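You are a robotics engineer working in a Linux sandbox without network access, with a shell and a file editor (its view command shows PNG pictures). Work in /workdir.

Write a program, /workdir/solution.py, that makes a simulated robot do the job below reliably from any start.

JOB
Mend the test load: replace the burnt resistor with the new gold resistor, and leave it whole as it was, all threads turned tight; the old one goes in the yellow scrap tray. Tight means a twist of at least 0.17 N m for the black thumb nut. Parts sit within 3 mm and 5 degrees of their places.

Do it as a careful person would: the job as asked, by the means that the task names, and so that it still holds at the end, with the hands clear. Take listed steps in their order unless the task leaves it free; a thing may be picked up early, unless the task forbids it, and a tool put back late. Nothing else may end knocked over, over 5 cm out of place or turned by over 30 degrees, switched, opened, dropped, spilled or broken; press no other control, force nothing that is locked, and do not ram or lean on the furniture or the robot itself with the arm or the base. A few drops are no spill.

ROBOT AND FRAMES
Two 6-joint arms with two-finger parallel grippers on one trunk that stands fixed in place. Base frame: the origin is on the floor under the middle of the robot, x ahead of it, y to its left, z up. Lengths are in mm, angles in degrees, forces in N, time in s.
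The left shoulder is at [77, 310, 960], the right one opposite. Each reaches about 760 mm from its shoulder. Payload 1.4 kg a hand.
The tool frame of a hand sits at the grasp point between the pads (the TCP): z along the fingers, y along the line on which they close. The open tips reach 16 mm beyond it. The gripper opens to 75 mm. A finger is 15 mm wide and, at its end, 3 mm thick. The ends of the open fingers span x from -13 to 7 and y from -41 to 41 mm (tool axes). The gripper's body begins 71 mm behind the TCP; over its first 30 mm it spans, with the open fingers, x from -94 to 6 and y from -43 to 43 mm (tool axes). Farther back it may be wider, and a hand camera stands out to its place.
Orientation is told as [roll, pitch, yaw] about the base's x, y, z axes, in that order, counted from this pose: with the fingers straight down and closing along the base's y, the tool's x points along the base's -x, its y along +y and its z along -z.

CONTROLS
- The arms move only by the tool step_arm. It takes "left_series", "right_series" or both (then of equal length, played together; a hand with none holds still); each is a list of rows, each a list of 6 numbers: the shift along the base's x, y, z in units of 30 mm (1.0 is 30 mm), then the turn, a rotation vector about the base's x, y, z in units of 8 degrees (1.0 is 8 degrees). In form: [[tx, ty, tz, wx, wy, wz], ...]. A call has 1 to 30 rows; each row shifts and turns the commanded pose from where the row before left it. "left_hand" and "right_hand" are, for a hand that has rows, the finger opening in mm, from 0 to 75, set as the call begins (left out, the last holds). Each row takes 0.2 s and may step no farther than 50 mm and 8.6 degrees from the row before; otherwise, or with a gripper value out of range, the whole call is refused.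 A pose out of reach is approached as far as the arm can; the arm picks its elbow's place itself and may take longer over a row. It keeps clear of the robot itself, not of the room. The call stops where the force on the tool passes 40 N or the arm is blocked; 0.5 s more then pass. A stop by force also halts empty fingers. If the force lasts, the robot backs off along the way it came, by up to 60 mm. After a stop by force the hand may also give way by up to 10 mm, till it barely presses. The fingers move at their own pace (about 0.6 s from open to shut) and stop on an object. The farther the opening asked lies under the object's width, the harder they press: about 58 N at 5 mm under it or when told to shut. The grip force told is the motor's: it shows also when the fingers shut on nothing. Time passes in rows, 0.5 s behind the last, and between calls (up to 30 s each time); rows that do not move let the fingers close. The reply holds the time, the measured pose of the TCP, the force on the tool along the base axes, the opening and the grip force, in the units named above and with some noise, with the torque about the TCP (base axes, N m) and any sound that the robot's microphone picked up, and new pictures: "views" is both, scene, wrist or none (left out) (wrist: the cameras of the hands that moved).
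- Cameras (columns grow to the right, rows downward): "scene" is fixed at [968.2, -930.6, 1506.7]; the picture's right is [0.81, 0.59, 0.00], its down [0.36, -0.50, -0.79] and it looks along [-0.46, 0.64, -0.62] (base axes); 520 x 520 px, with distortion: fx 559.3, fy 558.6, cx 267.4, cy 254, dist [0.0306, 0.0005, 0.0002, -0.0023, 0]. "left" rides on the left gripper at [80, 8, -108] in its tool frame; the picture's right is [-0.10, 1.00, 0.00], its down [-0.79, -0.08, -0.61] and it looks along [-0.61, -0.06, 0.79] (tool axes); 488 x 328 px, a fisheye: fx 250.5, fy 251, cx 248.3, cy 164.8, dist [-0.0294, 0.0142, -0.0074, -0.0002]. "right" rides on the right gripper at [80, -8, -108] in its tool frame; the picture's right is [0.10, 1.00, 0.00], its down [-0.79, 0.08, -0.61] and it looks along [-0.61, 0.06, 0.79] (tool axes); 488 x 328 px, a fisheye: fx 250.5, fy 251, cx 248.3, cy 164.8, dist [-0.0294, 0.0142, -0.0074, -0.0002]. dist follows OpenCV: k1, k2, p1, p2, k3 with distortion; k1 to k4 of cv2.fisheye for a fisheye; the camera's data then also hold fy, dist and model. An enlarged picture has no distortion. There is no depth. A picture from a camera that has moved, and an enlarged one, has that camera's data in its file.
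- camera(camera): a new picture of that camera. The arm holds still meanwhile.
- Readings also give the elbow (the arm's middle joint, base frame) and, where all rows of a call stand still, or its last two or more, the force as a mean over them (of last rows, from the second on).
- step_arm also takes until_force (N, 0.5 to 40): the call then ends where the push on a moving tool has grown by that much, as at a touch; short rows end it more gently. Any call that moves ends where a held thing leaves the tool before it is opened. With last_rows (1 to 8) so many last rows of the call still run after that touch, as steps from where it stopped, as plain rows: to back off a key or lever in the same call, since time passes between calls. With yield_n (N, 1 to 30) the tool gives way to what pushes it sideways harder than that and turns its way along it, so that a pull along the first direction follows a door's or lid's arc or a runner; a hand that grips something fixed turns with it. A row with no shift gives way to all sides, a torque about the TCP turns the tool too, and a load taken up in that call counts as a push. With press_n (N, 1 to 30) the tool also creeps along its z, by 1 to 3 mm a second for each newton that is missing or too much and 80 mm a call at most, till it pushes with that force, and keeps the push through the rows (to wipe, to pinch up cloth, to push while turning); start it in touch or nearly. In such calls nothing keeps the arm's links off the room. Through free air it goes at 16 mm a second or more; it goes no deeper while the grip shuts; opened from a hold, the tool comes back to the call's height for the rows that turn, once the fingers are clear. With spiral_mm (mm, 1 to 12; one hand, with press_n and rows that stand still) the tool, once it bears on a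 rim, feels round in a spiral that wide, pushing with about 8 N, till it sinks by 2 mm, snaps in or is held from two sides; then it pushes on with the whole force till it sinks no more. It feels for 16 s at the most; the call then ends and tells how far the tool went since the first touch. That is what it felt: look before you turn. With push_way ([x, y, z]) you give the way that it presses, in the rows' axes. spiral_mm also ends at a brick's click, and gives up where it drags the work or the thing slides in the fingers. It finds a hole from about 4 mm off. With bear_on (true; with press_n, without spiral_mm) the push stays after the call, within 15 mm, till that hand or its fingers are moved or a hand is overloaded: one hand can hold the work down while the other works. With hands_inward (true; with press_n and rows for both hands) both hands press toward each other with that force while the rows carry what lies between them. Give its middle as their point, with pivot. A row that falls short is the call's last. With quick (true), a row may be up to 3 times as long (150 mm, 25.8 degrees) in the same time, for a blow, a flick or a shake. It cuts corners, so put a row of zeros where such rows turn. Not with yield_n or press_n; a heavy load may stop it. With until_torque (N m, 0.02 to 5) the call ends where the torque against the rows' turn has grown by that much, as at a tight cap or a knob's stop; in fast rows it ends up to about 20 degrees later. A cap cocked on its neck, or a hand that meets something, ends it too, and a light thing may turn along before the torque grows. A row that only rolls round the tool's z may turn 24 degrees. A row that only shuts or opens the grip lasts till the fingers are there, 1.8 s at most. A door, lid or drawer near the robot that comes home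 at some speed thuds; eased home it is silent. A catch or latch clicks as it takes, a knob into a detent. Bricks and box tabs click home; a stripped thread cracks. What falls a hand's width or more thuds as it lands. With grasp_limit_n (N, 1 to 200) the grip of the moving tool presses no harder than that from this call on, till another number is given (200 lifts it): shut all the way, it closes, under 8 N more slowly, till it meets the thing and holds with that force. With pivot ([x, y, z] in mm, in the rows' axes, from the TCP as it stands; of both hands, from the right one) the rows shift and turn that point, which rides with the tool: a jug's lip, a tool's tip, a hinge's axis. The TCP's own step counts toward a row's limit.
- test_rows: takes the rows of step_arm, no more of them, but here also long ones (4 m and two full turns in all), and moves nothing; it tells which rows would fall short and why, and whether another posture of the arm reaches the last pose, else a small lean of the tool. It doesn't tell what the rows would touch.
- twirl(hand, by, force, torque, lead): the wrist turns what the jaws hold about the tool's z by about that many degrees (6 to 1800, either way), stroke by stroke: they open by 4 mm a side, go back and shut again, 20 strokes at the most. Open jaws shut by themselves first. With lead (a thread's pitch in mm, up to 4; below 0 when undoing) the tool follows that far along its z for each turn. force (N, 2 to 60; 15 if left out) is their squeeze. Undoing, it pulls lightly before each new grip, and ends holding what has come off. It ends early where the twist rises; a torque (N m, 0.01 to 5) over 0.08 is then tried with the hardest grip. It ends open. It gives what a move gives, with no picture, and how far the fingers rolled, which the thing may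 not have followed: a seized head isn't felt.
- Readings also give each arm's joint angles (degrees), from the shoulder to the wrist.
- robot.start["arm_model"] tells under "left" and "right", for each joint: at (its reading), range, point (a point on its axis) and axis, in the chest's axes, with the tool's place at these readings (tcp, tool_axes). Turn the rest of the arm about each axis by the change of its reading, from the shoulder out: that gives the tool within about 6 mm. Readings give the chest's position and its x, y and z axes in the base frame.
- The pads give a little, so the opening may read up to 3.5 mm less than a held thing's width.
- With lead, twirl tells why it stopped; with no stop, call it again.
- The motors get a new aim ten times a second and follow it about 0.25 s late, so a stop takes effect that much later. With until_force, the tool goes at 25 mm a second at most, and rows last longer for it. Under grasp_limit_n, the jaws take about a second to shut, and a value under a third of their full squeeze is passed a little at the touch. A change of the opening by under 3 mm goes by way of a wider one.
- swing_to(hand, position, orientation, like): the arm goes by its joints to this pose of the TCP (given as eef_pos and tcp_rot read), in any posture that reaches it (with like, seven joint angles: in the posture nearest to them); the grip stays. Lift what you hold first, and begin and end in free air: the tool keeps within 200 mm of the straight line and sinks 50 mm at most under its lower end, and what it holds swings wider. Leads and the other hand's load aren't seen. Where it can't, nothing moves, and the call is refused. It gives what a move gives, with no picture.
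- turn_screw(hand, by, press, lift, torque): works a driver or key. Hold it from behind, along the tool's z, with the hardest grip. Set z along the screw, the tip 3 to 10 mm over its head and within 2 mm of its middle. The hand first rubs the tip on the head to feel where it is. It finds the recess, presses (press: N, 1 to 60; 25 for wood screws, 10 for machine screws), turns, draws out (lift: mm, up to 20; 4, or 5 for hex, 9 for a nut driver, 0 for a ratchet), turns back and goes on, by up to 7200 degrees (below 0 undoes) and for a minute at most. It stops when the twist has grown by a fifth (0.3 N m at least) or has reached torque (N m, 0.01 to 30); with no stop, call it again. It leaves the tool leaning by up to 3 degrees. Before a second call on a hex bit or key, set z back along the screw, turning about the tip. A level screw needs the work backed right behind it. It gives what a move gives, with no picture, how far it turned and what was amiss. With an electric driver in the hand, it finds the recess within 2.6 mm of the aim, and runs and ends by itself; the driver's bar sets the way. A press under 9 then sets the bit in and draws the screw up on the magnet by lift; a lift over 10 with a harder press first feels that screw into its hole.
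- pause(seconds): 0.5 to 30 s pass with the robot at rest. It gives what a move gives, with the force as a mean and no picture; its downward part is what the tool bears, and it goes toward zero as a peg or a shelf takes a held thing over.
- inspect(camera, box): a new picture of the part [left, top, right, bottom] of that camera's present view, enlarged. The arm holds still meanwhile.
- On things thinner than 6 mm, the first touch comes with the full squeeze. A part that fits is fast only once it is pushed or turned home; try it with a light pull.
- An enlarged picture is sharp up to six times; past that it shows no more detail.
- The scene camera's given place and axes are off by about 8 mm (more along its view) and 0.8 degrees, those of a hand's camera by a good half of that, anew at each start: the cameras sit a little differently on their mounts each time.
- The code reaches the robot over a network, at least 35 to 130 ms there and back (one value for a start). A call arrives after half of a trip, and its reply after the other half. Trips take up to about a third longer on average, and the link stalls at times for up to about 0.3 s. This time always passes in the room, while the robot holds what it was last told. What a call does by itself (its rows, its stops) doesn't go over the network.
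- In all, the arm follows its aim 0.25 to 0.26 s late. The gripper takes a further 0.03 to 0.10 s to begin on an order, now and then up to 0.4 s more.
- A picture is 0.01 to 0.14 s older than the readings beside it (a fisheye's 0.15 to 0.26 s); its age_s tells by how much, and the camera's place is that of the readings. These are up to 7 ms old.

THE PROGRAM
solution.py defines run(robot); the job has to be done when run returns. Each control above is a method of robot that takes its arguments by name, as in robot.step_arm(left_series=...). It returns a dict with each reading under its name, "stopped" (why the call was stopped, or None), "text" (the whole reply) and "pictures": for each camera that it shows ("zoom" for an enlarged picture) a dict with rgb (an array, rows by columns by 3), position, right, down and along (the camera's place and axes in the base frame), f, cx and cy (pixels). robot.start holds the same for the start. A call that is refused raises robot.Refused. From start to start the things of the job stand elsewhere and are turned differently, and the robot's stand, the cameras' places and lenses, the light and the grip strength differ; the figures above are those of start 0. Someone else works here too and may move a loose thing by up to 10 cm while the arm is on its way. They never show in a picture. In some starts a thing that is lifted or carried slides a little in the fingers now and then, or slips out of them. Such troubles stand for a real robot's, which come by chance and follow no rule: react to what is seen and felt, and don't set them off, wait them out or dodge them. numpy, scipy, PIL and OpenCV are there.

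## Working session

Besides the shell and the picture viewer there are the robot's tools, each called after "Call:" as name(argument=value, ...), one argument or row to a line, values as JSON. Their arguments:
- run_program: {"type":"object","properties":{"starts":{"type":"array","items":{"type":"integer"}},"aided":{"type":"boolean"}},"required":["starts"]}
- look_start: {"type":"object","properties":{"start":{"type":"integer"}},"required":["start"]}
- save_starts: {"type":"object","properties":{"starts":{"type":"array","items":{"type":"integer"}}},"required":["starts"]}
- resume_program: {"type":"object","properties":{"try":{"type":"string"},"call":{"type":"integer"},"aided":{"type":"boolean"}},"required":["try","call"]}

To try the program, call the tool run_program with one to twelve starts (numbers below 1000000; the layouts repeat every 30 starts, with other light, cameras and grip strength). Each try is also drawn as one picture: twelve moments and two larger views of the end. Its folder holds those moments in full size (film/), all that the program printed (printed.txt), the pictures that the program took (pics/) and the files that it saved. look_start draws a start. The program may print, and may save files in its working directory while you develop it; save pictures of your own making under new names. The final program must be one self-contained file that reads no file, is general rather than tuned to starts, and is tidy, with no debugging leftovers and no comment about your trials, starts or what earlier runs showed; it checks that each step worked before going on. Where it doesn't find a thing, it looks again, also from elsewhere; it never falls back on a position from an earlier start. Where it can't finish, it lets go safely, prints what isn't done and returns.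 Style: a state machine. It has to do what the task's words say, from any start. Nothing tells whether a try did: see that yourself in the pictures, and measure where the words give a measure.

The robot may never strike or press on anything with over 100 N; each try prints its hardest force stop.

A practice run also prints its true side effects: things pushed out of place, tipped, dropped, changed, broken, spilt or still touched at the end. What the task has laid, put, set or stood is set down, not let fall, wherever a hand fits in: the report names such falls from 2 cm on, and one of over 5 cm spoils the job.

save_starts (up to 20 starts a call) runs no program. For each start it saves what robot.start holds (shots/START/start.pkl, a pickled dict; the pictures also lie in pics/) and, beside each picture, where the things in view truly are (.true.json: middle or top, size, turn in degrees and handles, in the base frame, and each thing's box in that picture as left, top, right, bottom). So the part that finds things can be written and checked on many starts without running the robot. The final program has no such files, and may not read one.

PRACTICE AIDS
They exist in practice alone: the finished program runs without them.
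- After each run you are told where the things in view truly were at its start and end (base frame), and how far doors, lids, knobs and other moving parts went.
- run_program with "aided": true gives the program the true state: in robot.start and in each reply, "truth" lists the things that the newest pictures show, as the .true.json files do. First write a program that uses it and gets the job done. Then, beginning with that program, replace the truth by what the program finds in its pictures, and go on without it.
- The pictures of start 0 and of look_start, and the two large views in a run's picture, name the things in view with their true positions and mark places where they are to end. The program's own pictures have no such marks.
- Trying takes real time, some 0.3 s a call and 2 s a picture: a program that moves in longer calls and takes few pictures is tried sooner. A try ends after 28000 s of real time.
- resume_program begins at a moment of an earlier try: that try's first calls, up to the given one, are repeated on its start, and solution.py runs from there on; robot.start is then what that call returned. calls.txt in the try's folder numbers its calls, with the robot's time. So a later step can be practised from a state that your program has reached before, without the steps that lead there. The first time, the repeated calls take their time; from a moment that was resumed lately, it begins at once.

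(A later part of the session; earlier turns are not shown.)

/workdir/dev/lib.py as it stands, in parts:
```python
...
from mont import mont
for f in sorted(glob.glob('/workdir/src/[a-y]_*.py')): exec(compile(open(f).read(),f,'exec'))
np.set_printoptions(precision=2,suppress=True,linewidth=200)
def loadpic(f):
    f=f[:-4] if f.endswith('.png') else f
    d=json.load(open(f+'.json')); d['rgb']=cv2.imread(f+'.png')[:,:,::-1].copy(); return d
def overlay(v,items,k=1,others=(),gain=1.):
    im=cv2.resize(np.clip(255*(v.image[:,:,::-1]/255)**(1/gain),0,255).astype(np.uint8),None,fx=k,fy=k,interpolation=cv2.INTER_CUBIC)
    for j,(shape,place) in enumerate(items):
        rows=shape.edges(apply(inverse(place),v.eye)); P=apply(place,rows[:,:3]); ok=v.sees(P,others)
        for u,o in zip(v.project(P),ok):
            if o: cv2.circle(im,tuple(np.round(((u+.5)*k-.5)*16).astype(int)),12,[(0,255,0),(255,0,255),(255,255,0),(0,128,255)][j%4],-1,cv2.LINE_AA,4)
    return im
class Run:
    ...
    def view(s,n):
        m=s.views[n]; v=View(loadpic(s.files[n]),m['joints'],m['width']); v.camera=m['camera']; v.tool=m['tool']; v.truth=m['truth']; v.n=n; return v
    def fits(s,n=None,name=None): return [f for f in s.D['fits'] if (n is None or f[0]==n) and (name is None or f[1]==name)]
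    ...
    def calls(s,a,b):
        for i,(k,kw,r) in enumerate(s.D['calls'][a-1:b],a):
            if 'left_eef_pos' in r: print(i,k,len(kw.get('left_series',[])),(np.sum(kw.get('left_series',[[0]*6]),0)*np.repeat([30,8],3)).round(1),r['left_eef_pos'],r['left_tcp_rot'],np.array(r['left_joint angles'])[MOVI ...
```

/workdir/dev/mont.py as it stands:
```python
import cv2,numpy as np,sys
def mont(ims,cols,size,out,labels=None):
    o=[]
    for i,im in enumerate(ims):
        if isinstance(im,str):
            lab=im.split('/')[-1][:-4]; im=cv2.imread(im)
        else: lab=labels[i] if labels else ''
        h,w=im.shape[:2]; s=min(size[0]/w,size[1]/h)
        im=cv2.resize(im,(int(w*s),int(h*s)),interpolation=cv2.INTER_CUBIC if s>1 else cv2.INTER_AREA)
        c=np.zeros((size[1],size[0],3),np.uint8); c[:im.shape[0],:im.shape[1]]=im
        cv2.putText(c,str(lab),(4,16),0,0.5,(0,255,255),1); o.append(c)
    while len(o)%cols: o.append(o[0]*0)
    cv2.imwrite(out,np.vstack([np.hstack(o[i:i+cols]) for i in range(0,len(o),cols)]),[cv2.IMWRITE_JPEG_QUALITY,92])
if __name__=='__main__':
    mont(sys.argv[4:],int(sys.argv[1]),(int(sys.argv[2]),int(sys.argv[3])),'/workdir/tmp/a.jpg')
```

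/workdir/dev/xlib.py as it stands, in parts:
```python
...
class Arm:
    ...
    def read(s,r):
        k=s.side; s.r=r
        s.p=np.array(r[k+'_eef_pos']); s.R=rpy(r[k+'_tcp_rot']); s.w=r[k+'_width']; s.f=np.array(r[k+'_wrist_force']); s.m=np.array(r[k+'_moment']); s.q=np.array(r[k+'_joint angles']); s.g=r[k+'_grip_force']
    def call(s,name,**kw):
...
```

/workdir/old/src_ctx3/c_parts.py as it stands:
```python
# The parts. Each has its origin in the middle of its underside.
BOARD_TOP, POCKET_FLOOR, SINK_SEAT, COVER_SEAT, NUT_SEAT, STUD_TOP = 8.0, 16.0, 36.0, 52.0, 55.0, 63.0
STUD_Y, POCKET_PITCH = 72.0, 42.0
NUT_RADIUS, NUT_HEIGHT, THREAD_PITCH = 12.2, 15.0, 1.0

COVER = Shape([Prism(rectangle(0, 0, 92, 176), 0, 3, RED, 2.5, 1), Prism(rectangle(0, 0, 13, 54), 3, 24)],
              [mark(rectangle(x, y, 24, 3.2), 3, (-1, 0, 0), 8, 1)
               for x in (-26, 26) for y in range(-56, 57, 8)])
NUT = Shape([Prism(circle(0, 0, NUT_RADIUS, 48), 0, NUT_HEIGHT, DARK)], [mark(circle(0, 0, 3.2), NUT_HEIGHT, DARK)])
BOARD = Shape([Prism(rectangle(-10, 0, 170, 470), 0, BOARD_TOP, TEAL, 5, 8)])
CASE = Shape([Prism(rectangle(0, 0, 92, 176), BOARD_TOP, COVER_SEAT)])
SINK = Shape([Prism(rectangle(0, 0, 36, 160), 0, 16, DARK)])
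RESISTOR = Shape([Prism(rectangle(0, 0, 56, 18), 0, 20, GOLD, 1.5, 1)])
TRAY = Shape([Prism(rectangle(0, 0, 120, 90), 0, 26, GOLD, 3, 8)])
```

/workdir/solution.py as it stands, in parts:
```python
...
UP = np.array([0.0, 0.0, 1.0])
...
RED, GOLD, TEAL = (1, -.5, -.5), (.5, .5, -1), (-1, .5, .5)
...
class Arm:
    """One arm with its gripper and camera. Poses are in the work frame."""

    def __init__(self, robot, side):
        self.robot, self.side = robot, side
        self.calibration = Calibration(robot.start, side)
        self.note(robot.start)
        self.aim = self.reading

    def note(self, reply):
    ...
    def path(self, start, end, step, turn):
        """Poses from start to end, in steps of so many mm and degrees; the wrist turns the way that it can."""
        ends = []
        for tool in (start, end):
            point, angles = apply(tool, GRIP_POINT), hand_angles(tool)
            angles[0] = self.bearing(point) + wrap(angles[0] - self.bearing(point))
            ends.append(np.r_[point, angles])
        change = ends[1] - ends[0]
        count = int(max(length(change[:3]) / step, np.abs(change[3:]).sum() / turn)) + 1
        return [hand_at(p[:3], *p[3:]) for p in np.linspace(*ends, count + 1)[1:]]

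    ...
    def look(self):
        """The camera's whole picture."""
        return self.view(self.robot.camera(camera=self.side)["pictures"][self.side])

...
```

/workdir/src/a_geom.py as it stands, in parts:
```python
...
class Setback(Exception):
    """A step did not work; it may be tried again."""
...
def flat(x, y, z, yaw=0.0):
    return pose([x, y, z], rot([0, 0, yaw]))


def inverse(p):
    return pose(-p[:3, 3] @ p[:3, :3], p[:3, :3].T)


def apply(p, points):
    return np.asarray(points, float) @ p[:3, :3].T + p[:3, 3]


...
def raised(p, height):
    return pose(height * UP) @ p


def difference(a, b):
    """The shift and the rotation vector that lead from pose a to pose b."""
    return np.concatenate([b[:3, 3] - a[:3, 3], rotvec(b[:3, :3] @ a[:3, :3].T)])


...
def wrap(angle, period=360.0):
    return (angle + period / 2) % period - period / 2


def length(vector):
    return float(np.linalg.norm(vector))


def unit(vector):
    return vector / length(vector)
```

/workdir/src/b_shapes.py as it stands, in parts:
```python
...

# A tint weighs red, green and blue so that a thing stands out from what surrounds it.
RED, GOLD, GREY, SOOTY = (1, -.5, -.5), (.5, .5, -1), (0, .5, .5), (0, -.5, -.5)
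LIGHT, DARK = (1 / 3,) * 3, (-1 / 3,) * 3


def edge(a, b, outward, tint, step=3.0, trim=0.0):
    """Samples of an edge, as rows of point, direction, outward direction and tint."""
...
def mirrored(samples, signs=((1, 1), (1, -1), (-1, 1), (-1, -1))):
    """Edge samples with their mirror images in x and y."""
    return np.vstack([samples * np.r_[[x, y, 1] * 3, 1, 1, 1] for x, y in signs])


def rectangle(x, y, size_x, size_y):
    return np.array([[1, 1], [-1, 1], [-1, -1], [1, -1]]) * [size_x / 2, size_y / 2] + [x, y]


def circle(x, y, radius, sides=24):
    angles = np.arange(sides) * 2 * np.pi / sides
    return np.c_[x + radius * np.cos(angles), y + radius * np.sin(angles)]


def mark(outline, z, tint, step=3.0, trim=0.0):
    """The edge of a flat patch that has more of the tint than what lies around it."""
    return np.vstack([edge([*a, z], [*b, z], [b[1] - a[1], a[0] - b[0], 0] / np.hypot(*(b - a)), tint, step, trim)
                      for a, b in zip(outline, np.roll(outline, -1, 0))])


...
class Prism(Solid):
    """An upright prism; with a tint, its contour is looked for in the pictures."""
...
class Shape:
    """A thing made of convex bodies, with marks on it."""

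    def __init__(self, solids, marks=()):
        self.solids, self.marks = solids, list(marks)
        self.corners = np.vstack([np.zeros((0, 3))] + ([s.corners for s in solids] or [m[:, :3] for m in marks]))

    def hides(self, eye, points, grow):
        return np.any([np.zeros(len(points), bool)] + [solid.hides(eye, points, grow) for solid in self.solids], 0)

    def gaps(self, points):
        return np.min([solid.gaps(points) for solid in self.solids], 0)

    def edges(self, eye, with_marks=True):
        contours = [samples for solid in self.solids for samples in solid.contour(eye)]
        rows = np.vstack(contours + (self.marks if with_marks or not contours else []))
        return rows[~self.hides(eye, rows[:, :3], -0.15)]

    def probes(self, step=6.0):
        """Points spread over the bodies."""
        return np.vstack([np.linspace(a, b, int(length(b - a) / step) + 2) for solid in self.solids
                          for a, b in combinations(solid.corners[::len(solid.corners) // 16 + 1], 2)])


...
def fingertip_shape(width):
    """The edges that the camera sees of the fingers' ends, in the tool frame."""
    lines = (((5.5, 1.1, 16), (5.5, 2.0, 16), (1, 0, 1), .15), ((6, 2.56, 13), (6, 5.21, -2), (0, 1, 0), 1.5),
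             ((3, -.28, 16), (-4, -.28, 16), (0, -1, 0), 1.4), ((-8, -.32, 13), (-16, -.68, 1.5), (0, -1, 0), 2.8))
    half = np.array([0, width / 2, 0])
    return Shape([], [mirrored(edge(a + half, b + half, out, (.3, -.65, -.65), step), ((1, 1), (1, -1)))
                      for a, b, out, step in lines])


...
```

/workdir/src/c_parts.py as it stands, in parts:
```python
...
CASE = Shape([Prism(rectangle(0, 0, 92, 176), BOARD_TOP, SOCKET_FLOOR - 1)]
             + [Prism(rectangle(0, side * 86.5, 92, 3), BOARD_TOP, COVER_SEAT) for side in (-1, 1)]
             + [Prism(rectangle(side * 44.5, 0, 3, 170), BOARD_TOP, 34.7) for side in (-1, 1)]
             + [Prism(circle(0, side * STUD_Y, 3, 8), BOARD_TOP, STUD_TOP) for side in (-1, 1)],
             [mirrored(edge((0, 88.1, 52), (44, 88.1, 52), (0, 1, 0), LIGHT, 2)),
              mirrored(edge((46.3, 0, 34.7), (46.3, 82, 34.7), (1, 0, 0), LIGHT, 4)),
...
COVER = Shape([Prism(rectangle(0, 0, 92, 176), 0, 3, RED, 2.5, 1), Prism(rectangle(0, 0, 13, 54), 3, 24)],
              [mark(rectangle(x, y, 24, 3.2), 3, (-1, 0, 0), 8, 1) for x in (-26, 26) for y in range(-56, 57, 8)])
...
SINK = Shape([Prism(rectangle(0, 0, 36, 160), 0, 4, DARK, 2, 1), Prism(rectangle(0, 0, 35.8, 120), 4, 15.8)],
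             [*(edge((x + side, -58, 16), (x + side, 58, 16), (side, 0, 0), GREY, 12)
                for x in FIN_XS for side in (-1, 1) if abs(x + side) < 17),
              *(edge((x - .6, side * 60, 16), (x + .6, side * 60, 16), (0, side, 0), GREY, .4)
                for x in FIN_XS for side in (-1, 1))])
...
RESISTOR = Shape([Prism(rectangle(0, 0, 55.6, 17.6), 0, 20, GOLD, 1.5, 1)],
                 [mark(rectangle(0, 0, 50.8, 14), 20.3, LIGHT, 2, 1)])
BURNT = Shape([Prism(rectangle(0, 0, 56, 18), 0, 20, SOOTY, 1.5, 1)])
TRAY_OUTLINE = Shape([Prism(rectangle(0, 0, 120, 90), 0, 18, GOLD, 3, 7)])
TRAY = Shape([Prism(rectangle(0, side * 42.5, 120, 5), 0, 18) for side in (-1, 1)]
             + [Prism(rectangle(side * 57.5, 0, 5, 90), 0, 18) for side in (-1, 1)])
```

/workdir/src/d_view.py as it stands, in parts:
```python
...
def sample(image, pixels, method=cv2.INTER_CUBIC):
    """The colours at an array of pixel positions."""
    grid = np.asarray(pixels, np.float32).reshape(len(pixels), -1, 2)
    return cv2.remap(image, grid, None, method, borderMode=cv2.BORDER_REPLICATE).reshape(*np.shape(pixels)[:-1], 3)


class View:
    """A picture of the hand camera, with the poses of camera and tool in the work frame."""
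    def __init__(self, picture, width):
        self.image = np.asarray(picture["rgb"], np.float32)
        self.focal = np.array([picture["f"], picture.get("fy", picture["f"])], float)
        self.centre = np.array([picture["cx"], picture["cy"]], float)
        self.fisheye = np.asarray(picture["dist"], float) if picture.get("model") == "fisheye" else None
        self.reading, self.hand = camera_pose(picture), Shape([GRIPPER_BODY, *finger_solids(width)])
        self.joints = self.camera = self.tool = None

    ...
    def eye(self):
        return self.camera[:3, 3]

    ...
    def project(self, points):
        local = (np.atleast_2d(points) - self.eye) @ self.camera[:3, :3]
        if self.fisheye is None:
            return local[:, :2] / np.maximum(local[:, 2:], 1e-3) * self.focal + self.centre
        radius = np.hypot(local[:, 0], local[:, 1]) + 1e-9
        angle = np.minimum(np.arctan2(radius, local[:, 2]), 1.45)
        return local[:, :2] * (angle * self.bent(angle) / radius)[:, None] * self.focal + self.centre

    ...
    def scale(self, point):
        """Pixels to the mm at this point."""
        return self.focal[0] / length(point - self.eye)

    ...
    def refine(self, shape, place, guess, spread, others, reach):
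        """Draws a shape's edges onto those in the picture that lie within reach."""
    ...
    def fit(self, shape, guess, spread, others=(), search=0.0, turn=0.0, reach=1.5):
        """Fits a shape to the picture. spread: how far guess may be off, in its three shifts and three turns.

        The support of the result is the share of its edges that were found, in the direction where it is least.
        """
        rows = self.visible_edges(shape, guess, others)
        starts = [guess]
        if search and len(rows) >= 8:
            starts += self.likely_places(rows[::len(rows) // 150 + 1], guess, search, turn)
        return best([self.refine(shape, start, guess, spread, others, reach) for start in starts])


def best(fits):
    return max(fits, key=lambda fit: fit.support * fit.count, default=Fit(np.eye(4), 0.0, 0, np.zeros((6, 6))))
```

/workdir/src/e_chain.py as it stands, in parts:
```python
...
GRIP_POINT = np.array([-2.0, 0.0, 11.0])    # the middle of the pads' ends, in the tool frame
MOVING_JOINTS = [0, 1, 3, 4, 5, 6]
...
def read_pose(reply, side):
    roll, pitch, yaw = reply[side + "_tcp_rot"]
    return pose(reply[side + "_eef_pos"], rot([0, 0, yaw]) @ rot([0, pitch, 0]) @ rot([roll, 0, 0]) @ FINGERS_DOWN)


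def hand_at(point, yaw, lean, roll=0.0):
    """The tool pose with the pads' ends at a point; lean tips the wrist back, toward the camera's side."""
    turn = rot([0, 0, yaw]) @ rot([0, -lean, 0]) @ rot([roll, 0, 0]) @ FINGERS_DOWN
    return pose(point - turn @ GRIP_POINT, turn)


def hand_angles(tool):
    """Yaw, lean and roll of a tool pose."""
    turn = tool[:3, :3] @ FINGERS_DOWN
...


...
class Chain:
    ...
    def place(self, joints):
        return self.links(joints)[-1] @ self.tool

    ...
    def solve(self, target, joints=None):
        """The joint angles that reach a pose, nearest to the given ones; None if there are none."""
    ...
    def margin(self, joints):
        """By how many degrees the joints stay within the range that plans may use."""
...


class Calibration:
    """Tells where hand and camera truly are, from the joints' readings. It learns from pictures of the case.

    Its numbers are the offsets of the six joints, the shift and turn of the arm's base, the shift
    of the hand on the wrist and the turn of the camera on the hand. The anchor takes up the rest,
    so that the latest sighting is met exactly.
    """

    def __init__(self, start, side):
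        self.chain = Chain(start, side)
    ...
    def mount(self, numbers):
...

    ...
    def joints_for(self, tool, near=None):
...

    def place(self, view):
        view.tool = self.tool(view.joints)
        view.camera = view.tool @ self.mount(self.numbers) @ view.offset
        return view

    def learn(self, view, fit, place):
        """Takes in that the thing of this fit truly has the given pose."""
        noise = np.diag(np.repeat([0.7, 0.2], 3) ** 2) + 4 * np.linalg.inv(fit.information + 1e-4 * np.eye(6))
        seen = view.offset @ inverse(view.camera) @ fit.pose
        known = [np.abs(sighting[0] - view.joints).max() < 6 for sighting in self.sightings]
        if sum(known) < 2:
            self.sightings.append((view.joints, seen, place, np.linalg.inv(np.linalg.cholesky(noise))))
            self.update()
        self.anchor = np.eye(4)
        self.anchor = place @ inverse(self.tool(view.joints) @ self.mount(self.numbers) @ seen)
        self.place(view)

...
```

```bash
cd /workdir && python - <<'E'
import re
s=open('src/e_chain.py').read()
s=s.replace(" @ self.mount(self.numbers) @ view.offset"," @ self.mount(self.numbers)").replace("seen = view.offset @ inverse(view.camera) @ fit.pose","seen = inverse(view.camera) @ fit.pose")
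open('src/e_chain.py','w').write(s)
s=open('src/c_parts.py').read()
s=s.replace("0, 18, GOLD, 3, 7","0, 26, GOLD, 3, 7").replace("120, 5), 0, 18)","120, 5), 0, 26)").replace("5, 90), 0, 18)","5, 90), 0, 26)")
open('src/c_parts.py','w').write(s)
E
cat > src/f_arm.py <<'E'
# ------------------------------------------------------------------ moving and looking

JOINT_DRAG = np.array([0.17, 0.17, 0.25, 0.4, 0.35, 0.35])    # how far friction lets each joint trail its command


class Arm:
    """One arm with its gripper and camera. Poses are in the work frame."""

    def __init__(self, robot, side):
        self.robot, self.side = robot, side
        self.calibration = Calibration(robot.start, side)
        self.chain = self.calibration.chain
        self.lens = View(robot.start["pictures"][side], 0)
        self.note(robot.start)
        self.command = self.joints

    def note(self, reply):
        side = self.side
        told = np.array(reply[side + "_joint angles"], float)[MOVING_JOINTS]
        exact = self.chain.solve(read_pose(reply, side), told)
        self.joints = told if exact is None else exact
        self.width, self.squeeze = reply[side + "_width"], reply[side + "_grip_force"]
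        self.force, self.moment = np.array(reply[side + "_wrist_force"]), np.array(reply[side + "_moment"])

    @property
    def tool(self):
        return self.calibration.tool(self.joints)

    @property
    def point(self):
        return apply(self.tool, GRIP_POINT)

    @property
    def foot(self):
        """A point on the axis round which the whole arm swings."""
        return apply(self.calibration.origin, self.chain.points[0])

    def bearing(self, point):
        x, y = (point - self.foot)[:2]
        return np.degrees(np.arctan2(y, x))

    def reaches(self, *targets):
        return all(self.chain.margin(self.calibration.joints_for(target)) >= 0 for target in targets)

    def over(self, point, turn=0.0):
        """A pose to look from: at the point or as near to it as the arm gets, leaning no more than it must."""
        back = unit((self.foot - point) * [1, 1, 0])
        for short, lean in product(range(0, 400, 25), (8, 16, 24)):
            target = hand_at(point + short * back, self.bearing(point) + turn, lean)
            if self.reaches(target):
                return target
        raise Setback("no place to look from is in reach")

    def play(self, path, opening=None, wait=0, rest=0, **options):
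        """Runs through poses, one a row, with rows at rest before and behind. Each joint is led by its drag."""
        joints, commands = self.joints, [self.command] * (wait + 1)
        for target in path:
            previous, joints = joints, self.calibration.joints_for(target, joints)
            if self.chain.margin(joints) < -7:
                raise Setback("a pose on the way is out of reach")
            commands.append(joints + np.clip((joints - previous) / .05, -1, 1) * JOINT_DRAG)
        places = [self.chain.place(command) for command in commands + commands[-1:] * rest]
        rows = [(difference(a, b) / np.repeat([30, 8], 3)).tolist() for a, b in zip(places, places[1:])]
        if opening is not None:
            options[self.side + "_hand"] = float(opening)
        for first in range(0, len(rows), 30):
            reply = self.robot.step_arm(**{self.side + "_series": rows[first:first + 30]}, **options)
            self.note(reply)
            if reply["stopped"]:
                self.command = self.joints
                raise Setback("the arm was stopped: " + reply["stopped"])
        self.command = commands[-1]

    def path(self, start, end, step, turn=6.5):
        """Poses from start to end, in steps of so many mm and degrees; the wrist turns the way that it can."""
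        ends = []
        for tool in (start, end):
            point, angles = apply(tool, GRIP_POINT), hand_angles(tool)
            angles[0] = self.bearing(point) + wrap(angles[0] - self.bearing(point))
            ends.append(np.r_[point, angles])
        change = ends[1] - ends[0]
        count = int(max(length(change[:3]) / step, np.abs(change[3:]).sum() / turn)) + 1
        return [hand_at(p[:3], *p[3:]) for p in np.linspace(*ends, count + 1)[1:]]

    def go(self, *targets, step=30.0, **options):
        """Moves through free air."""
        stops = [self.tool, *targets]
        self.play([p for a, b in zip(stops, stops[1:]) for p in self.path(a, b, step)], rest=1, **options)
        if length(self.point - apply(targets[-1], GRIP_POINT)) > 10:
            raise Setback("the arm did not get where it was sent")
        self.command = self.joints + np.clip(self.command - self.joints, -JOINT_DRAG, JOINT_DRAG)

    def feel(self, target, step, give):
        """Moves straight up or down till the target is reached or the hand trails by give. Tells which."""
        height = self.tool[2, 3] - target[2, 3]
        for rest in np.linspace(height, 0, int(abs(height) / step) + 2)[1:]:
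            self.play([raised(target, rest)], rest=1)
            if (self.tool[2, 3] - target[2, 3] - rest) * np.sign(height) > give:
                return False
        return True

    def relax(self):
        """Takes the push off whatever the hand touches."""
        self.play([self.tool])

    def shut(self, force):
        self.play([], 0, wait=6, grasp_limit_n=force)

    def open(self, width):
        for _ in range(3):
            self.play([], width, wait=2)
            if abs(self.width - width) < 2:
                return

    def view(self, picture):
        view = View(picture, self.width)
        exact = self.chain.solve(view.reading @ inverse(self.calibration.nominal_mount), self.joints)
        view.joints = self.joints if exact is None else exact
        return self.calibration.place(view)

    def look(self):
        """The camera's whole picture."""
        return self.view(self.robot.camera(camera=self.side)["pictures"][self.side])

    def look_at(self, points, border=8.0):
        """An enlarged picture of what lies within border of these points."""
        self.lens.joints = self.joints
        lens = self.calibration.place(self.lens)
        size = np.array(lens.image.shape[1::-1])
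        pixels = np.clip(lens.project(points), 0, size)
        half = np.minimum(np.maximum(np.ptp(pixels, axis=0) / 2 + border * lens.scale(points.mean(0)), 36), size / 2)
        middle = np.clip((pixels.min(0) + pixels.max(0)) / 2, half, size - half)
        box = [int(value) for value in np.r_[middle - half, middle + half]]
        return self.view(self.robot.inspect(camera=self.side, box=box)["pictures"]["zoom"])


E
python - <<'E'
s=open('/workdir/dev/lib.py').read()
s=s.replace("v=View(loadpic(s.files[n]),m['joints'],m['width']);","v=View(loadpic(s.files[n]),m['width']); v.joints=m['joints'];").replace("[a-y]_*.py","[a-z]_*.py")
open('/workdir/dev/lib.py','w').write(s)
E
cat > dev/an17.py <<'E'
import sys; sys.path.insert(0,'/workdir/dev')
from lib import *
R=Run('011_start4'); I=np.eye(4); out=[]
res=[(RESISTOR,flat(0,y,16)) for y in(-42,0,42)]
def t(n,items):
    v=R.view(n); L=[]
    for name,g,sp,oth,se in items:
        t0=time.time(); g=g(v) if callable(g) else g; oth=[(a,L[0][1] if b is None else b) for a,b in oth]
        f=v.fit(globals()[name],g,sp,oth,search=se); print(n,name,difference(g,f.pose),round(f.support,2),f.count,np.sqrt(np.diag(np.linalg.inv(f.information+1e-4*np.eye(6)))),round(time.time()-t0,2)); L.append((globals()[name],f.pose))
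    out.append(overlay(v,L,2 if v.fisheye is not None else 1,gain=1.4))
sp=[2,2,2,.5,.5,.7]; sp2=[3,3,3,3,3,3]
held=lambda h:(lambda v:flat(*(apply(v.tool,GRIP_POINT)-h*UP)))
for n in(168,169): t(n,[('COVER',held(16),sp2,[],6),('CASE',I,sp,res+[(COVER,None),(SINK,flat(0,0,36))],6)])
for n in(191,205): t(n,[('SINK',flat(0,0,36),sp2,[(CASE,I)],6),('CASE',I,sp,res+[(SINK,None)],6)])
for n in(214,215,217): t(n,[('SINK',held(9),sp2,[(CASE,I)],6),('CASE',I,sp,res+[(SINK,None)],6)])
for n in(231,): t(n,[('SINK',flat(8,290,0,-3),[8,8,4,2,2,6],[],15)])
for n in(239,251): t(n,[('BURNT',flat(0,0,16),sp2,[(CASE,I)],6),('CASE',I,sp,res,6),('RESISTOR',flat(0,42,16),sp2,[(CASE,I)],4)])
t(236,[('RESISTOR',flat(-80,27,8,120),sp2,[(CASE,I)],6)])
t(190,[('TRAY_OUTLINE',flat(0,-175,8),sp2,[(CASE,I)],8)])
mont(out,4,(490,490),'tmp/a.jpg')
E
python dev/an17.py
```

```text
168 COVER [ 0.49 -0.25  1.01  0.04 -0.16 -0.11] 0.84 308 [0.07 0.04 0.05 0.04 0.07 0.05] 0.08
168 CASE [-0.2  -0.82  1.45  0.04 -1.03  0.37] 0.59 109 [0.27 0.22 0.32 0.45 0.35 0.32] 0.08
169 COVER [ 0.6  -0.04  1.28  0.04 -0.2  -0.1 ] 0.87 314 [0.05 0.03 0.03 0.03 0.05 0.03] 0.09
169 CASE [ 0.23 -0.61  1.74  0.02 -1.33  0.39] 0.66 115 [0.25 0.14 0.29 0.31 0.37 0.21] 0.08
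191 SINK [ 1.3   0.92  0.47 -0.29 -0.02  0.17] 0.6 185 [0.12 0.06 0.12 0.29 0.18 0.26] 0.09
191 CASE [ 0.98  0.9  -0.    0.16 -0.58  0.56] 0.72 228 [0.07 0.03 0.05 0.09 0.06 0.05] 0.1
205 SINK [-1.25 -0.8   0.11  0.07 -0.17  0.3 ] 0.9 159 [0.06 0.18 0.1  0.06 0.18 0.05] 0.07
205 CASE [ 1.67 -0.74  1.38  0.   -0.03  0.24] 0.35 100 [0.08 0.17 0.11 0.06 0.15 0.09] 0.09
214 SINK [-0.27  4.82  0.53 -0.86 -0.34  0.34] 0.64 136 [0.1  0.14 0.12 0.09 0.28 0.08] 0.08
214 CASE [-0.45 -3.38 -2.88 -0.18  0.25  0.44] 0.94 184 [0.07 0.18 0.09 0.12 0.2  0.05] 0.09
215 SINK [-0.5   0.02 -0.77  0.69  0.51  0.08] 0.57 67 [0.13 0.11 0.39 0.34 0.19 0.1 ] 0.07
215 CASE [ 0.08 -3.2  -2.55 -0.19 -0.18  0.55] 0.87 134 [0.04 0.12 0.06 0.08 0.1  0.03] 0.1
217 SINK [-0.24  0.15 -0.38  0.24  0.05  0.46] 0.67 139 [0.09 0.2  0.13 0.07 0.24 0.08] 0.08
217 CASE [-0.26 -3.   -3.14 -0.18  0.05  0.46] 0.94 159 [0.55 0.5  0.11 0.14 1.61 0.05] 0.08
231 SINK [-0.12 -0.82 -0.85 -1.41  2.02 -0.14] 0.29 65 [0.19 0.65 0.83 0.33 0.73 0.1 ] 0.08
239 BURNT [-3.69  0.19  6.78 -1.41  0.57  0.72] 0.89 109 [0.38 0.19 0.53 0.57 1.05 0.13] 0.05
239 CASE [-1.29  0.95 -0.68  0.13 -0.1   0.79] 0.73 268 [0.05 0.03 0.05 0.09 0.06 0.04] 0.09
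239 RESISTOR [ 1.05  1.06 -0.39  0.43  0.47  1.02] 0.92 125 [0.57 0.33 0.76 0.51 0.48 0.18] 0.04
251 BURNT [0.53 0.13 0.21 0.9  1.87 0.47] 0.92 98 [0.31 0.11 0.16 0.33 0.48 0.05] 0.07
251 CASE [ 2.35 -0.02 -4.56  0.13 -0.41  0.36] 0.66 88 [0.13 0.03 0.09 0.09 0.06 0.08] 0.09
251 RESISTOR [ 0.18  0.01 -0.03  0.31  0.04  0.41] 0.72 47 [6.95 1.83 4.96 0.3  2.11 0.78] 0.06
236 RESISTOR [ 2.14  0.89 -0.49  1.71  0.43  0.59] 0.68 159 [0.06 0.07 0.33 0.3  0.22 0.07] 0.06
190 TRAY_OUTLINE [ 6.31 -4.87 -4.47  1.43 -0.87  0.74] 0.84 121 [0.27 0.41 0.4  0.24 0.26 0.23] 0.05
```

View /workdir/tmp/a.jpg

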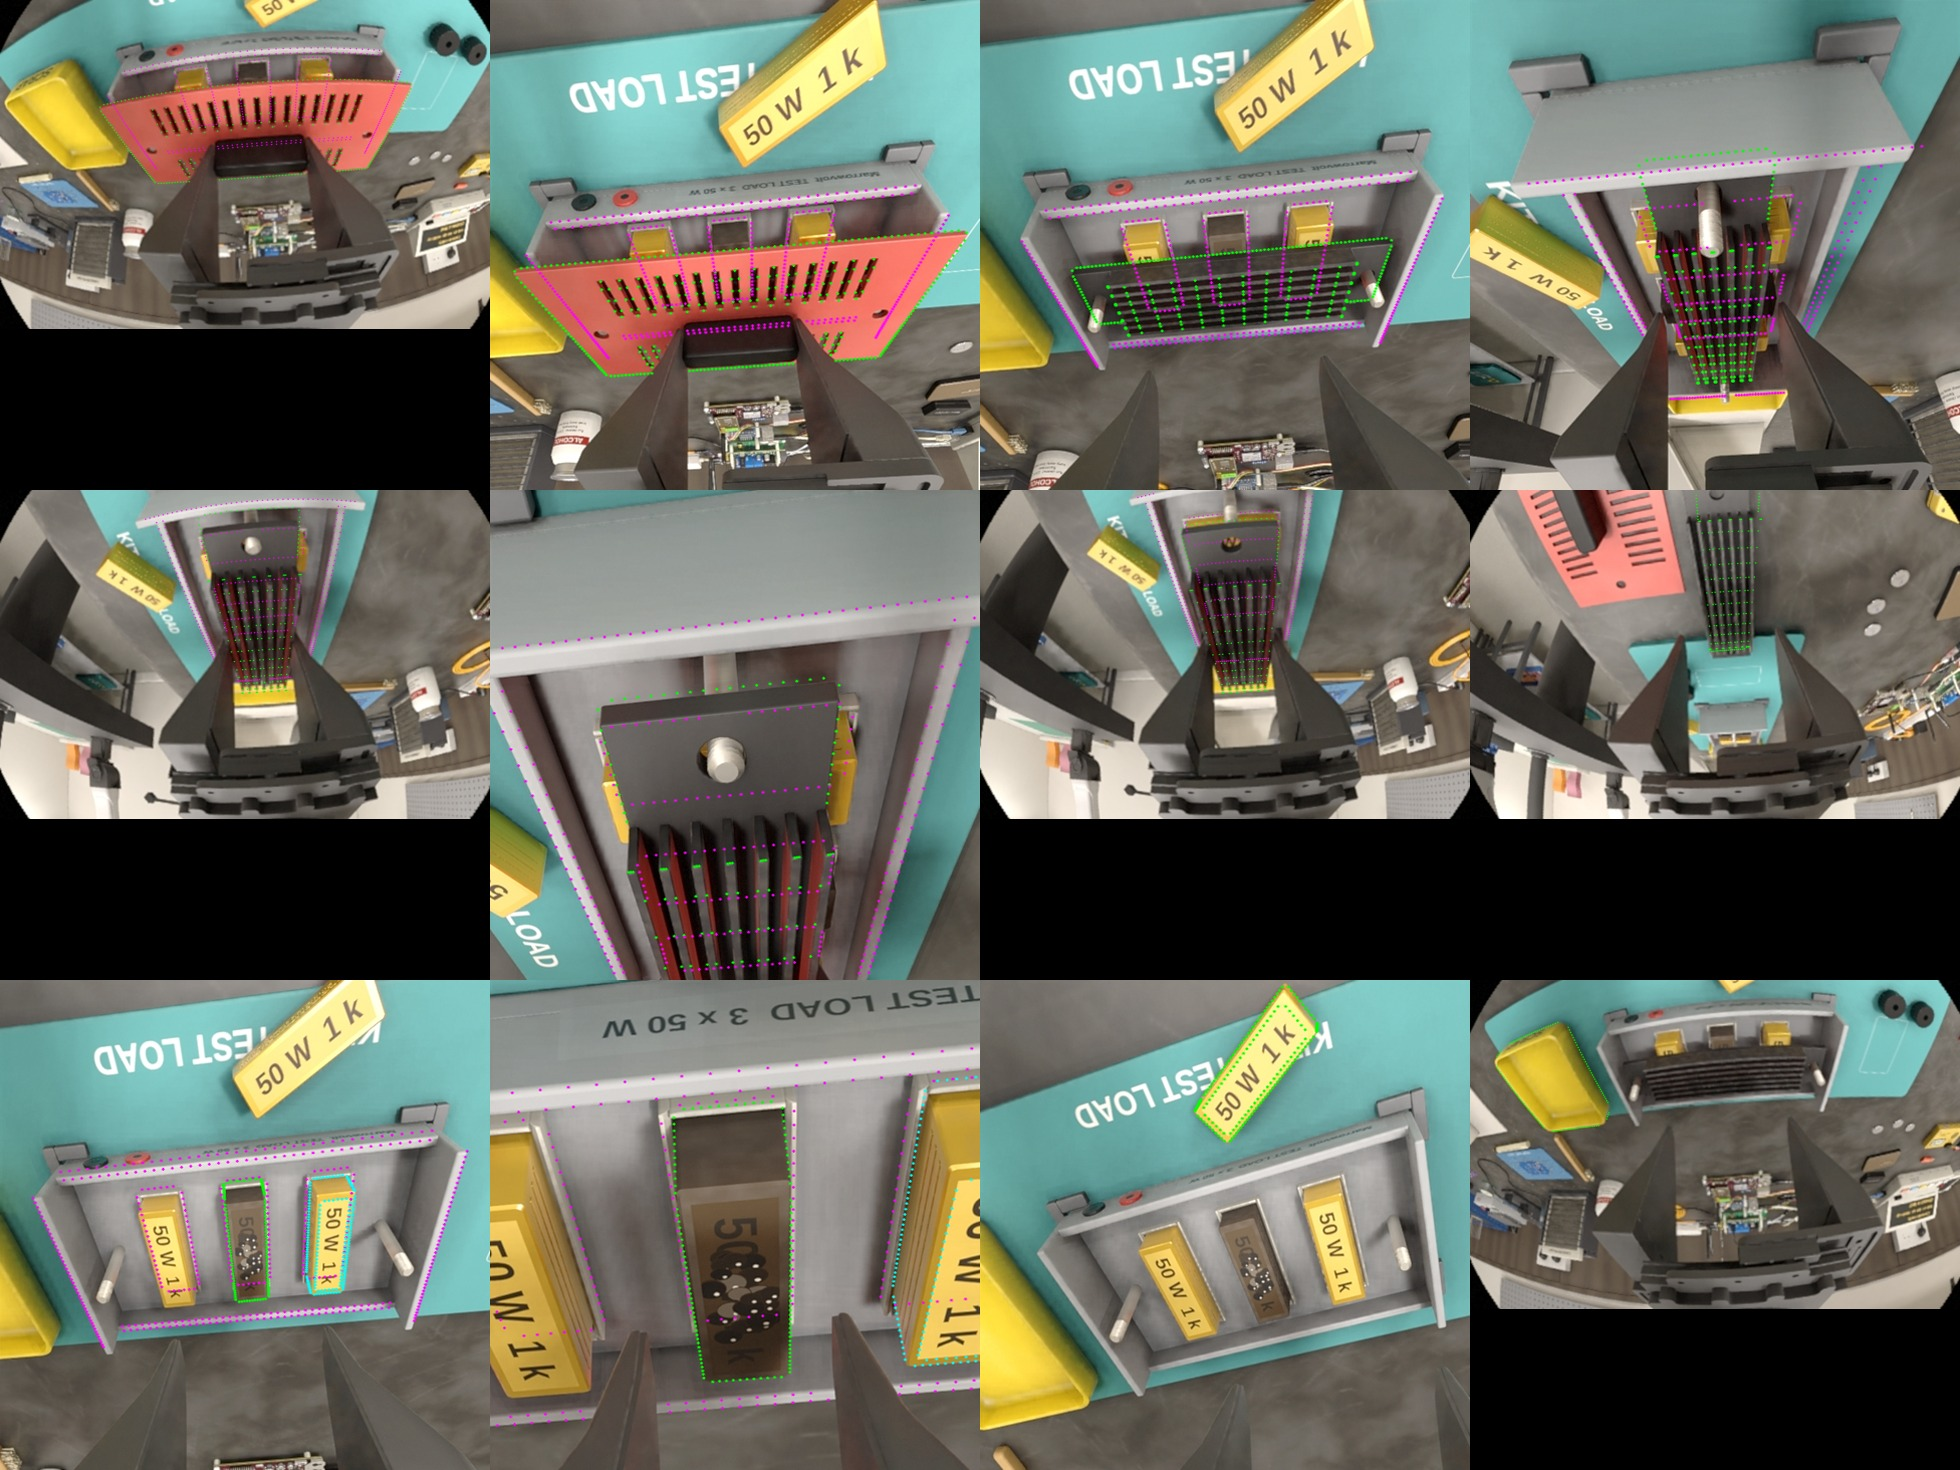

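```bash
cd /workdir && python - <<'E'
s=open('src/b_shapes.py').read()
s=s.replace('''# A tint weighs red, green and blue so that a thing stands out from what surrounds it.
RED, GOLD, GREY, SOOTY = (1, -.5, -.5), (.5, .5, -1), (0, .5, .5), (0, -.5, -.5)
LIGHT, DARK = (1 / 3,) * 3, (-1 / 3,) * 3
''','''# A tint weighs red, green, blue and the least of the three so that a thing stands out from what surrounds it.
RED, GOLD, NOT_TEAL, SOOTY = (1, -.5, -.5, 0), (.5, .5, -1, 0), (1, -.5, -.5, 0), (0, -.5, -.5, 0)
LIGHT, DARK, GREY = (.33, .33, .33, 0), (-.33, -.33, -.33, 0), (0, 0, 0, 1)
'''.replace("RED, GOLD, NOT_TEAL, SOOTY = (1, -.5, -.5, 0), (.5, .5, -1, 0), (1, -.5, -.5, 0),","RED, GOLD, SOOTY = (1, -.5, -.5, 0), (.5, .5, -1, 0),"))
s=s.replace("np.r_[[x, y, 1] * 3, 1, 1, 1]","np.r_[[x, y, 1] * 3, 1, 1, 1, 1]").replace("(.3, -.65, -.65)","(.3, -.65, -.65, 0)")
s=s.replace('''    """A thing made of convex bodies, with marks on it."""

    def __init__(self, solids, marks=()):
        self.solids, self.marks = solids, list(marks)
''','''    """A thing made of convex bodies, with marks on it. Creases show only from their outer side, skylines from the other."""

    def __init__(self, solids, marks=(), creases=(), skylines=()):
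        self.solids, self.marks = solids, list(marks)
        self.sided = [(rows, 1) for rows in creases] + [(rows, -1) for rows in skylines]
''')
s=s.replace('''        rows = np.vstack(contours + (self.marks if with_marks or not contours else []))
''','''        sided = [rows[((eye - rows[:, :3]) * rows[:, 6:9]).sum(1) * side > 0] for rows, side in self.sided]
        rows = np.vstack(contours + (self.marks + sided if with_marks or not contours else []))
''')
open('src/b_shapes.py','w').write(s)
s=open('src/d_view.py').read()
s=s.replace('''.reshape(*np.shape(pixels)[:-1], 3)''','''.reshape(*np.shape(pixels)[:-1], 4)''')
s=s.replace('''        self.image = np.asarray(picture["rgb"], np.float32)
''','''        self.image = np.dstack([picture["rgb"], np.min(picture["rgb"], 2)]).astype(np.float32)
''')
s=s.replace('''        return best([self.refine(shape, start, guess, spread, others, reach) for start in starts])
''','''        return max((self.refine(shape, start, guess, spread, others, reach) for start in starts),
                   key=lambda fit: fit.support * fit.count / (1 + .02 * length(difference(guess, fit.pose) / spread) ** 2))
''')
open('src/d_view.py','w').write(s)
s=open('dev/lib.py').read()
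s=s.replace("v.image[:,:,::-1]","v.image[:,:,2::-1]").replace("def overlay(v,items,k=1,others=(),gain=1.):","def overlay(v,items,k=1,others=(),gain=1.):\n    items=[(*i,others)[:3] for i in items]").replace("for j,(shape,place) in enumerate(items):","for j,(shape,place,others) in enumerate(items):")
open('dev/lib.py','w').write(s)
E
cat > src/c_parts.py <<'E'
# The parts. Each has its origin in the middle of its underside.
BOARD_TOP, SOCKET_FLOOR, SOCKET_RIM, SINK_SEAT, COVER_SEAT, NUT_SEAT, STUD_TOP = 8.0, 16.0, 21.2, 36.0, 52.0, 55.0, 63.0
STUD_Y, SOCKET_YS, THREAD_PITCH, TRAY_FLOOR = 72.0, (-42.0, 0.0, 42.0), 1.0, 4.0
FIN_XS = np.linspace(-17, 17, 7)


def case_shape(gold_ys):
    """The open case, in the work frame, with gold resistors in these sockets."""
    solids = [Prism(rectangle(0, 0, 92, 176), BOARD_TOP, SOCKET_FLOOR - 1)]
    for side in (-1, 1):
        solids += [Prism(rectangle(0, side * 86.5, 92, 3), BOARD_TOP, COVER_SEAT),
                   Prism(rectangle(side * 44.5, 0, 3, 170), BOARD_TOP, 34.7),
                   Prism(circle(0, side * STUD_Y, 3, 8), BOARD_TOP, STUD_TOP)]
    marks = [mirrored(edge((0, 88.1, 52), (44, 88.1, 52), (0, 1, 0), GREY, 2)),
             mirrored(edge((0, 84.9, 52), (44, 84.9, 52), (0, -1, 0), GREY, 4)),
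             mirrored(edge((46.3, 0, 34.7), (46.3, 82, 34.7), (1, 0, 0), GREY, 4)),
             mirrored(edge((42.8, 0, 34.7), (42.8, 82, 34.7), (-1, 0, 0), GREY, 4)),
             mirrored(edge((46.1, 0, BOARD_TOP), (46.1, 66, BOARD_TOP), (1, 0, -1), RED, 4)),
             mirrored(edge((0, 88.1, BOARD_TOP), (26, 88.1, BOARD_TOP), (0, 1, -1), RED, 3))]
    marks += [edge((-27, y + side * 11.3, SOCKET_RIM), (27, y + side * 11.3, SOCKET_RIM), (0, side, 0), GREY, 4)
              for y in SOCKET_YS for side in (-1, 1)]
    marks += [mark(rectangle(0, y, 50.8, 14), 36.3, LIGHT, 3, 1) for y in gold_ys]
    return Shape(solids + [Prism(rectangle(0, y, 55.6, 17.6), SOCKET_FLOOR, SINK_SEAT) for y in gold_ys], marks,
                 skylines=[mark(rectangle(0, y, 55.6, 17.6), SINK_SEAT, GOLD, 2, 1) for y in gold_ys])


BOARD = Shape([Prism(rectangle(-10, 0, 170, 470), 0, BOARD_TOP)])
BRACKETS = Shape([Prism(rectangle(0, 0, 106, 190), BOARD_TOP, 20)])
STUD = Shape([Prism(circle(0, 0, 3), 0.5, 7, GREY, 1)])
COVER = Shape([Prism(rectangle(0, 0, 92, 176), 0, 3, RED, 2.5, 1), Prism(rectangle(0, 0, 13, 54), 3, 24)],
              [mark(rectangle(x, y, 24, 3.2), 3, (-1, 0, 0, 0), 8, 1) for x in (-26, 26) for y in range(-56, 57, 8)])
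NUT = Shape([Prism(circle(0, 0, 12.2, 48), 0, 15, DARK)], [mark(circle(0, 0, 3.2), 15, DARK)])
SINK = Shape([Prism(rectangle(0, 0, 36, 160), 0, 4, DARK, 3, 1), Prism(rectangle(0, 0, 35.8, 120), 4, 15.8)],
             [edge((x + side, -58, 16), (x + side, 58, 16), (side, 0, 0), GREY, 12)
              for x in FIN_XS for side in (-1, 1) if abs(x + side) < 17]
             + [edge((x - .6, side * 60, 16), (x + .6, side * 60, 16), (0, side, 0), GREY, .6)
                for x in FIN_XS for side in (-1, 1)],
             [edge((-17, side * 80, 4), (17, side * 80, 4), (0, side, 0), GREY, 2) for side in (-1, 1)]
             + [edge((x - .6, side * 60, 4), (x + .6, side * 60, 4), (0, side, 0), DARK, .6)
                for x in FIN_XS for side in (-1, 1)]
             + [mark(circle(0, side * STUD_Y, 4)[::-1], 4, GREY) for side in (-1, 1)])
BLOCK = Shape([Prism(rectangle(0, 0, 56, 19), .5, 19.5, GOLD, 1.5, 1)])
RESISTOR = Shape([Prism(rectangle(0, 0, 55.6, 17.6), 0, 20, GOLD, 1.5, 1)],
                 [mark(rectangle(0, 0, 50.8, 14), 20.3, LIGHT, 2, 1)])
BURNT = Shape([Prism(rectangle(0, 0, 56, 18), 0, 20, SOOTY, 1.5, 1)])
TRAY_OUTLINE = Shape([Prism(rectangle(0, 0, 120, 90), 0, 26, GOLD, 3, 7)])
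TRAY = Shape([Prism(rectangle(0, side * 42.5, 120, 5), 0, 26) for side in (-1, 1)]
             + [Prism(rectangle(side * 57.5, 0, 5, 90), 0, 26) for side in (-1, 1)])


E
cat > dev/an17.py <<'E'
import sys; sys.path.insert(0,'/workdir/dev')
from lib import *
CASE=case_shape([-42,42]); I=np.eye(4); out=[]
res=[(BURNT,flat(0,0,16))]
def t(n,items):
    v=R.view(n); L=[]
    for name,g,sp,oth,se in items:
        t0=time.time(); g=g(v) if callable(g) else g; oth=[(a,L[0][1] if b is None else b) for a,b in oth]
        f=v.fit(globals()[name],g,sp,oth,search=se); print(n,name,difference(g,f.pose),round(f.support,2),f.count,np.sqrt(np.diag(np.linalg.inv(f.information+1e-4*np.eye(6)))),(inverse(f.pose)@L[0][1])[:3,3] if L else ''); L.append((globals()[name],f.pose,oth))
    out.append(overlay(v,L,2 if v.fisheye is not None else 1,gain=1.4))
sp=[2,2,2,.5,.5,.7]; sp2=[3,3,3,3,3,3]
held=lambda h:(lambda v:flat(*(apply(v.tool,GRIP_POINT)-h*UP)))
for d,o in(('011_start4',0),('011_start14',-5)):
  R=Run(d)
  for n in(166,169): t(n+o,[('COVER',held(16),sp2,[],6),('CASE',I,sp,res+[(COVER,None),(SINK,flat(0,0,36))],6)])
  for n in(191,205): t(n+o,[('SINK',flat(0,0,36),sp2,[(CASE,I)],6),('CASE',I,sp,res+[(SINK,None)],6)])
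  for n in(214,215,217): t(n+o,[('SINK',held(9),sp2,[(CASE,I)],6),('CASE',I,sp,res+[(SINK,None)],6)])
  for n in(239,250): t(n+o,[('BURNT',flat(0,0,16),sp2,[(CASE,I)],6),('CASE',I,sp,res,6)])
mont([out[i] for i in(1,3,5,10,12,14)],3,(640,640),'tmp/a.jpg')
E
python dev/an17.py
```

```text
166 COVER [ 0.65 -0.08  1.28 -0.05 -0.33 -0.22] 0.9 321 [0.05 0.03 0.04 0.03 0.05 0.03] 
166 CASE [-1.15 -0.65  1.36 -0.02 -0.34  0.26] 0.59 86 [1.84 0.39 0.93 0.71 2.06 0.51] [ 2.11 -0.01 52.76]
169 COVER [ 0.6  -0.04  1.28  0.04 -0.2  -0.1 ] 0.87 314 [0.05 0.03 0.03 0.03 0.05 0.03] 
169 CASE [-0.37 -0.64  1.25 -0.05 -0.53  0.33] 0.68 100 [0.74 0.14 0.76 0.32 1.1  0.22] [ 0.82  0.41 62.59]
191 SINK [ 1.48  0.91  0.28  0.4  -0.09  0.82] 0.57 161 [0.15 0.08 0.14 0.3  0.19 0.26] 
191 CASE [-1.75  0.85 -0.07  0.05 -0.06  0.53] 0.67 266 [0.06 0.03 0.05 0.08 0.05 0.05] [ 3.26  0.05 36.34]
205 SINK [-1.24 -0.77  0.13  0.08 -0.23  0.33] 0.74 145 [0.06 0.19 0.11 0.07 0.2  0.05] 
205 CASE [-1.3  -2.19 -0.34 -0.    0.06  0.33] 0.4 129 [0.07 0.05 0.07 0.03 0.11 0.06] [ 0.03  1.42 36.47]
214 SINK [-0.35 -0.76 -0.4   0.31  0.05  0.26] 0.64 140 [0.11 0.16 0.14 0.09 0.3  0.09] 
214 CASE [-0.35 -3.26 -2.55 -0.21  0.3   0.43] 0.72 190 [0.07 0.23 0.1  0.14 0.2  0.06] [-1.11  2.85 59.79]
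215 SINK [-0.14 -1.23  0.47 -0.31  0.38  0.37] 0.59 76 [0.14 0.09 0.16 0.16 0.22 0.12] 
215 CASE [ 0.1  -3.89 -2.43 -0.21 -0.14  0.55] 0.49 122 [0.05 0.12 0.06 0.08 0.12 0.04] [-0.87  3.   60.55]
217 SINK [-0.27 -0.83 -0.55  0.41  0.17  0.46] 0.65 144 [0.11 0.15 0.13 0.1  0.3  0.08] 
217 CASE [-0.26 -2.78 -2.89 -0.16  0.24  0.46] 0.82 172 [0.18 0.18 0.11 0.13 0.52 0.05] [-0.94  2.86 80.8 ]
239 BURNT [-3.69  0.19  6.78 -1.41  0.57  0.72] 0.89 109 [0.38 0.19 0.53 0.57 1.05 0.13] 
239 CASE [-1.33  0.92 -0.55  0.15 -0.11  0.79] 0.62 393 [0.05 0.03 0.05 0.08 0.06 0.04] [-2.33 -0.63 23.33]
250 BURNT [ 1.21 -0.81 -1.79 -0.54 -1.22 -0.35] 0.81 87 [0.71 0.26 0.45 0.79 1.34 0.18] 
250 CASE [-1.92 -0.34 -0.48  0.16 -0.1   0.29] 0.54 350 [0.13 0.03 0.04 0.06 0.1  0.06] [ 3.15 -0.45 14.69]
161 COVER [ 2.96 -0.42  1.09  0.03  0.05  0.3 ] 0.93 298 [0.07 0.03 0.05 0.04 0.07 0.05] 
161 CASE [ 0.11 -0.82  1.44 -0.1  -0.18  0.3 ] 0.64 87 [2.61 0.51 1.29 0.91 2.94 0.67] [ 1.78  0.7  53.87]
164 COVER [ 2.98 -0.45  1.09 -0.04 -0.06  0.28] 0.93 297 [0.07 0.03 0.05 0.04 0.07 0.05] 
164 CASE [ 0.2  -0.78  1.21  0.18 -0.27  0.39] 0.67 113 [0.82 0.16 0.78 0.35 1.18 0.25] [ 2.23  0.51 63.41]
186 SINK [ 1.4  -0.81 -1.22 -1.15 -0.59 -0.72] 0.57 177 [0.21 0.12 0.23 0.4  0.3  0.33] 
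186 CASE [-1.07 -0.87 -2.06 -0.08  1.56  0.27] 0.79 298 [0.11 0.06 0.1  0.14 0.09 0.1 ] [ 1.48 -0.   36.9 ]
200 SINK [ 0.47 -1.59 -0.1   0.33  0.34  0.24] 0.74 139 [0.07 0.19 0.12 0.08 0.22 0.05] 
200 CASE [ 0.24 -3.29 -4.25  0.05  0.29  0.34] 0.68 193 [0.06 0.05 0.06 0.03 0.11 0.06] [ 0.03  1.74 40.15]
209 SINK [-0.56  0.48  0.31  0.1   0.58  0.32] 0.68 158 [0.09 0.17 0.13 0.1  0.28 0.07] 
209 CASE [ 0.88 -3.85 -3.09 -0.15 -0.7   0.07] 0.79 179 [0.08 0.17 0.09 0.1  0.22 0.04] [ 0.05  3.56 64.18]
210 SINK [ 0.03 -0.24  0.75 -0.58  0.28  0.71] 0.56 67 [0.23 0.09 0.16 0.17 0.27 0.18] 
210 CASE [ 0.92 -2.98 -3.18  0.42  0.64  0.02] 0.69 142 [0.06 0.03 0.06 0.03 0.15 0.06] [-0.9   2.62 64.67]
212 SINK [-0.62  0.24  0.37  0.08  1.25  0.36] 0.62 142 [0.1  0.18 0.14 0.12 0.28 0.07] 
212 CASE [ 0.43 -3.08 -3.54 -0.04  0.33  0.08] 0.76 125 [0.23 0.21 0.18 0.22 0.58 0.07] [-2.15  3.94 84.22]
234 BURNT [-2.69 -0.25  4.15 -0.84  1.05  0.11] 0.66 84 [0.46 0.19 0.65 0.58 1.04 0.15] 
234 CASE [-2.35 -0.51 -0.52  0.04 -0.17  0.27] 0.64 412 [0.05 0.03 0.05 0.07 0.06 0.04] [-0.27  0.28 20.68]
245 BURNT [-0.38  0.01  1.35 -1.96  4.5  -0.61] 0.91 102 [0.74 0.21 0.38 0.63 1.04 0.16] 
245 CASE [-2.66  0.2  -1.23 -0.01  0.15  0.27] 0.63 362 [0.09 0.03 0.04 0.05 0.06 0.07] [ 2.24 -0.2  18.59]
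```

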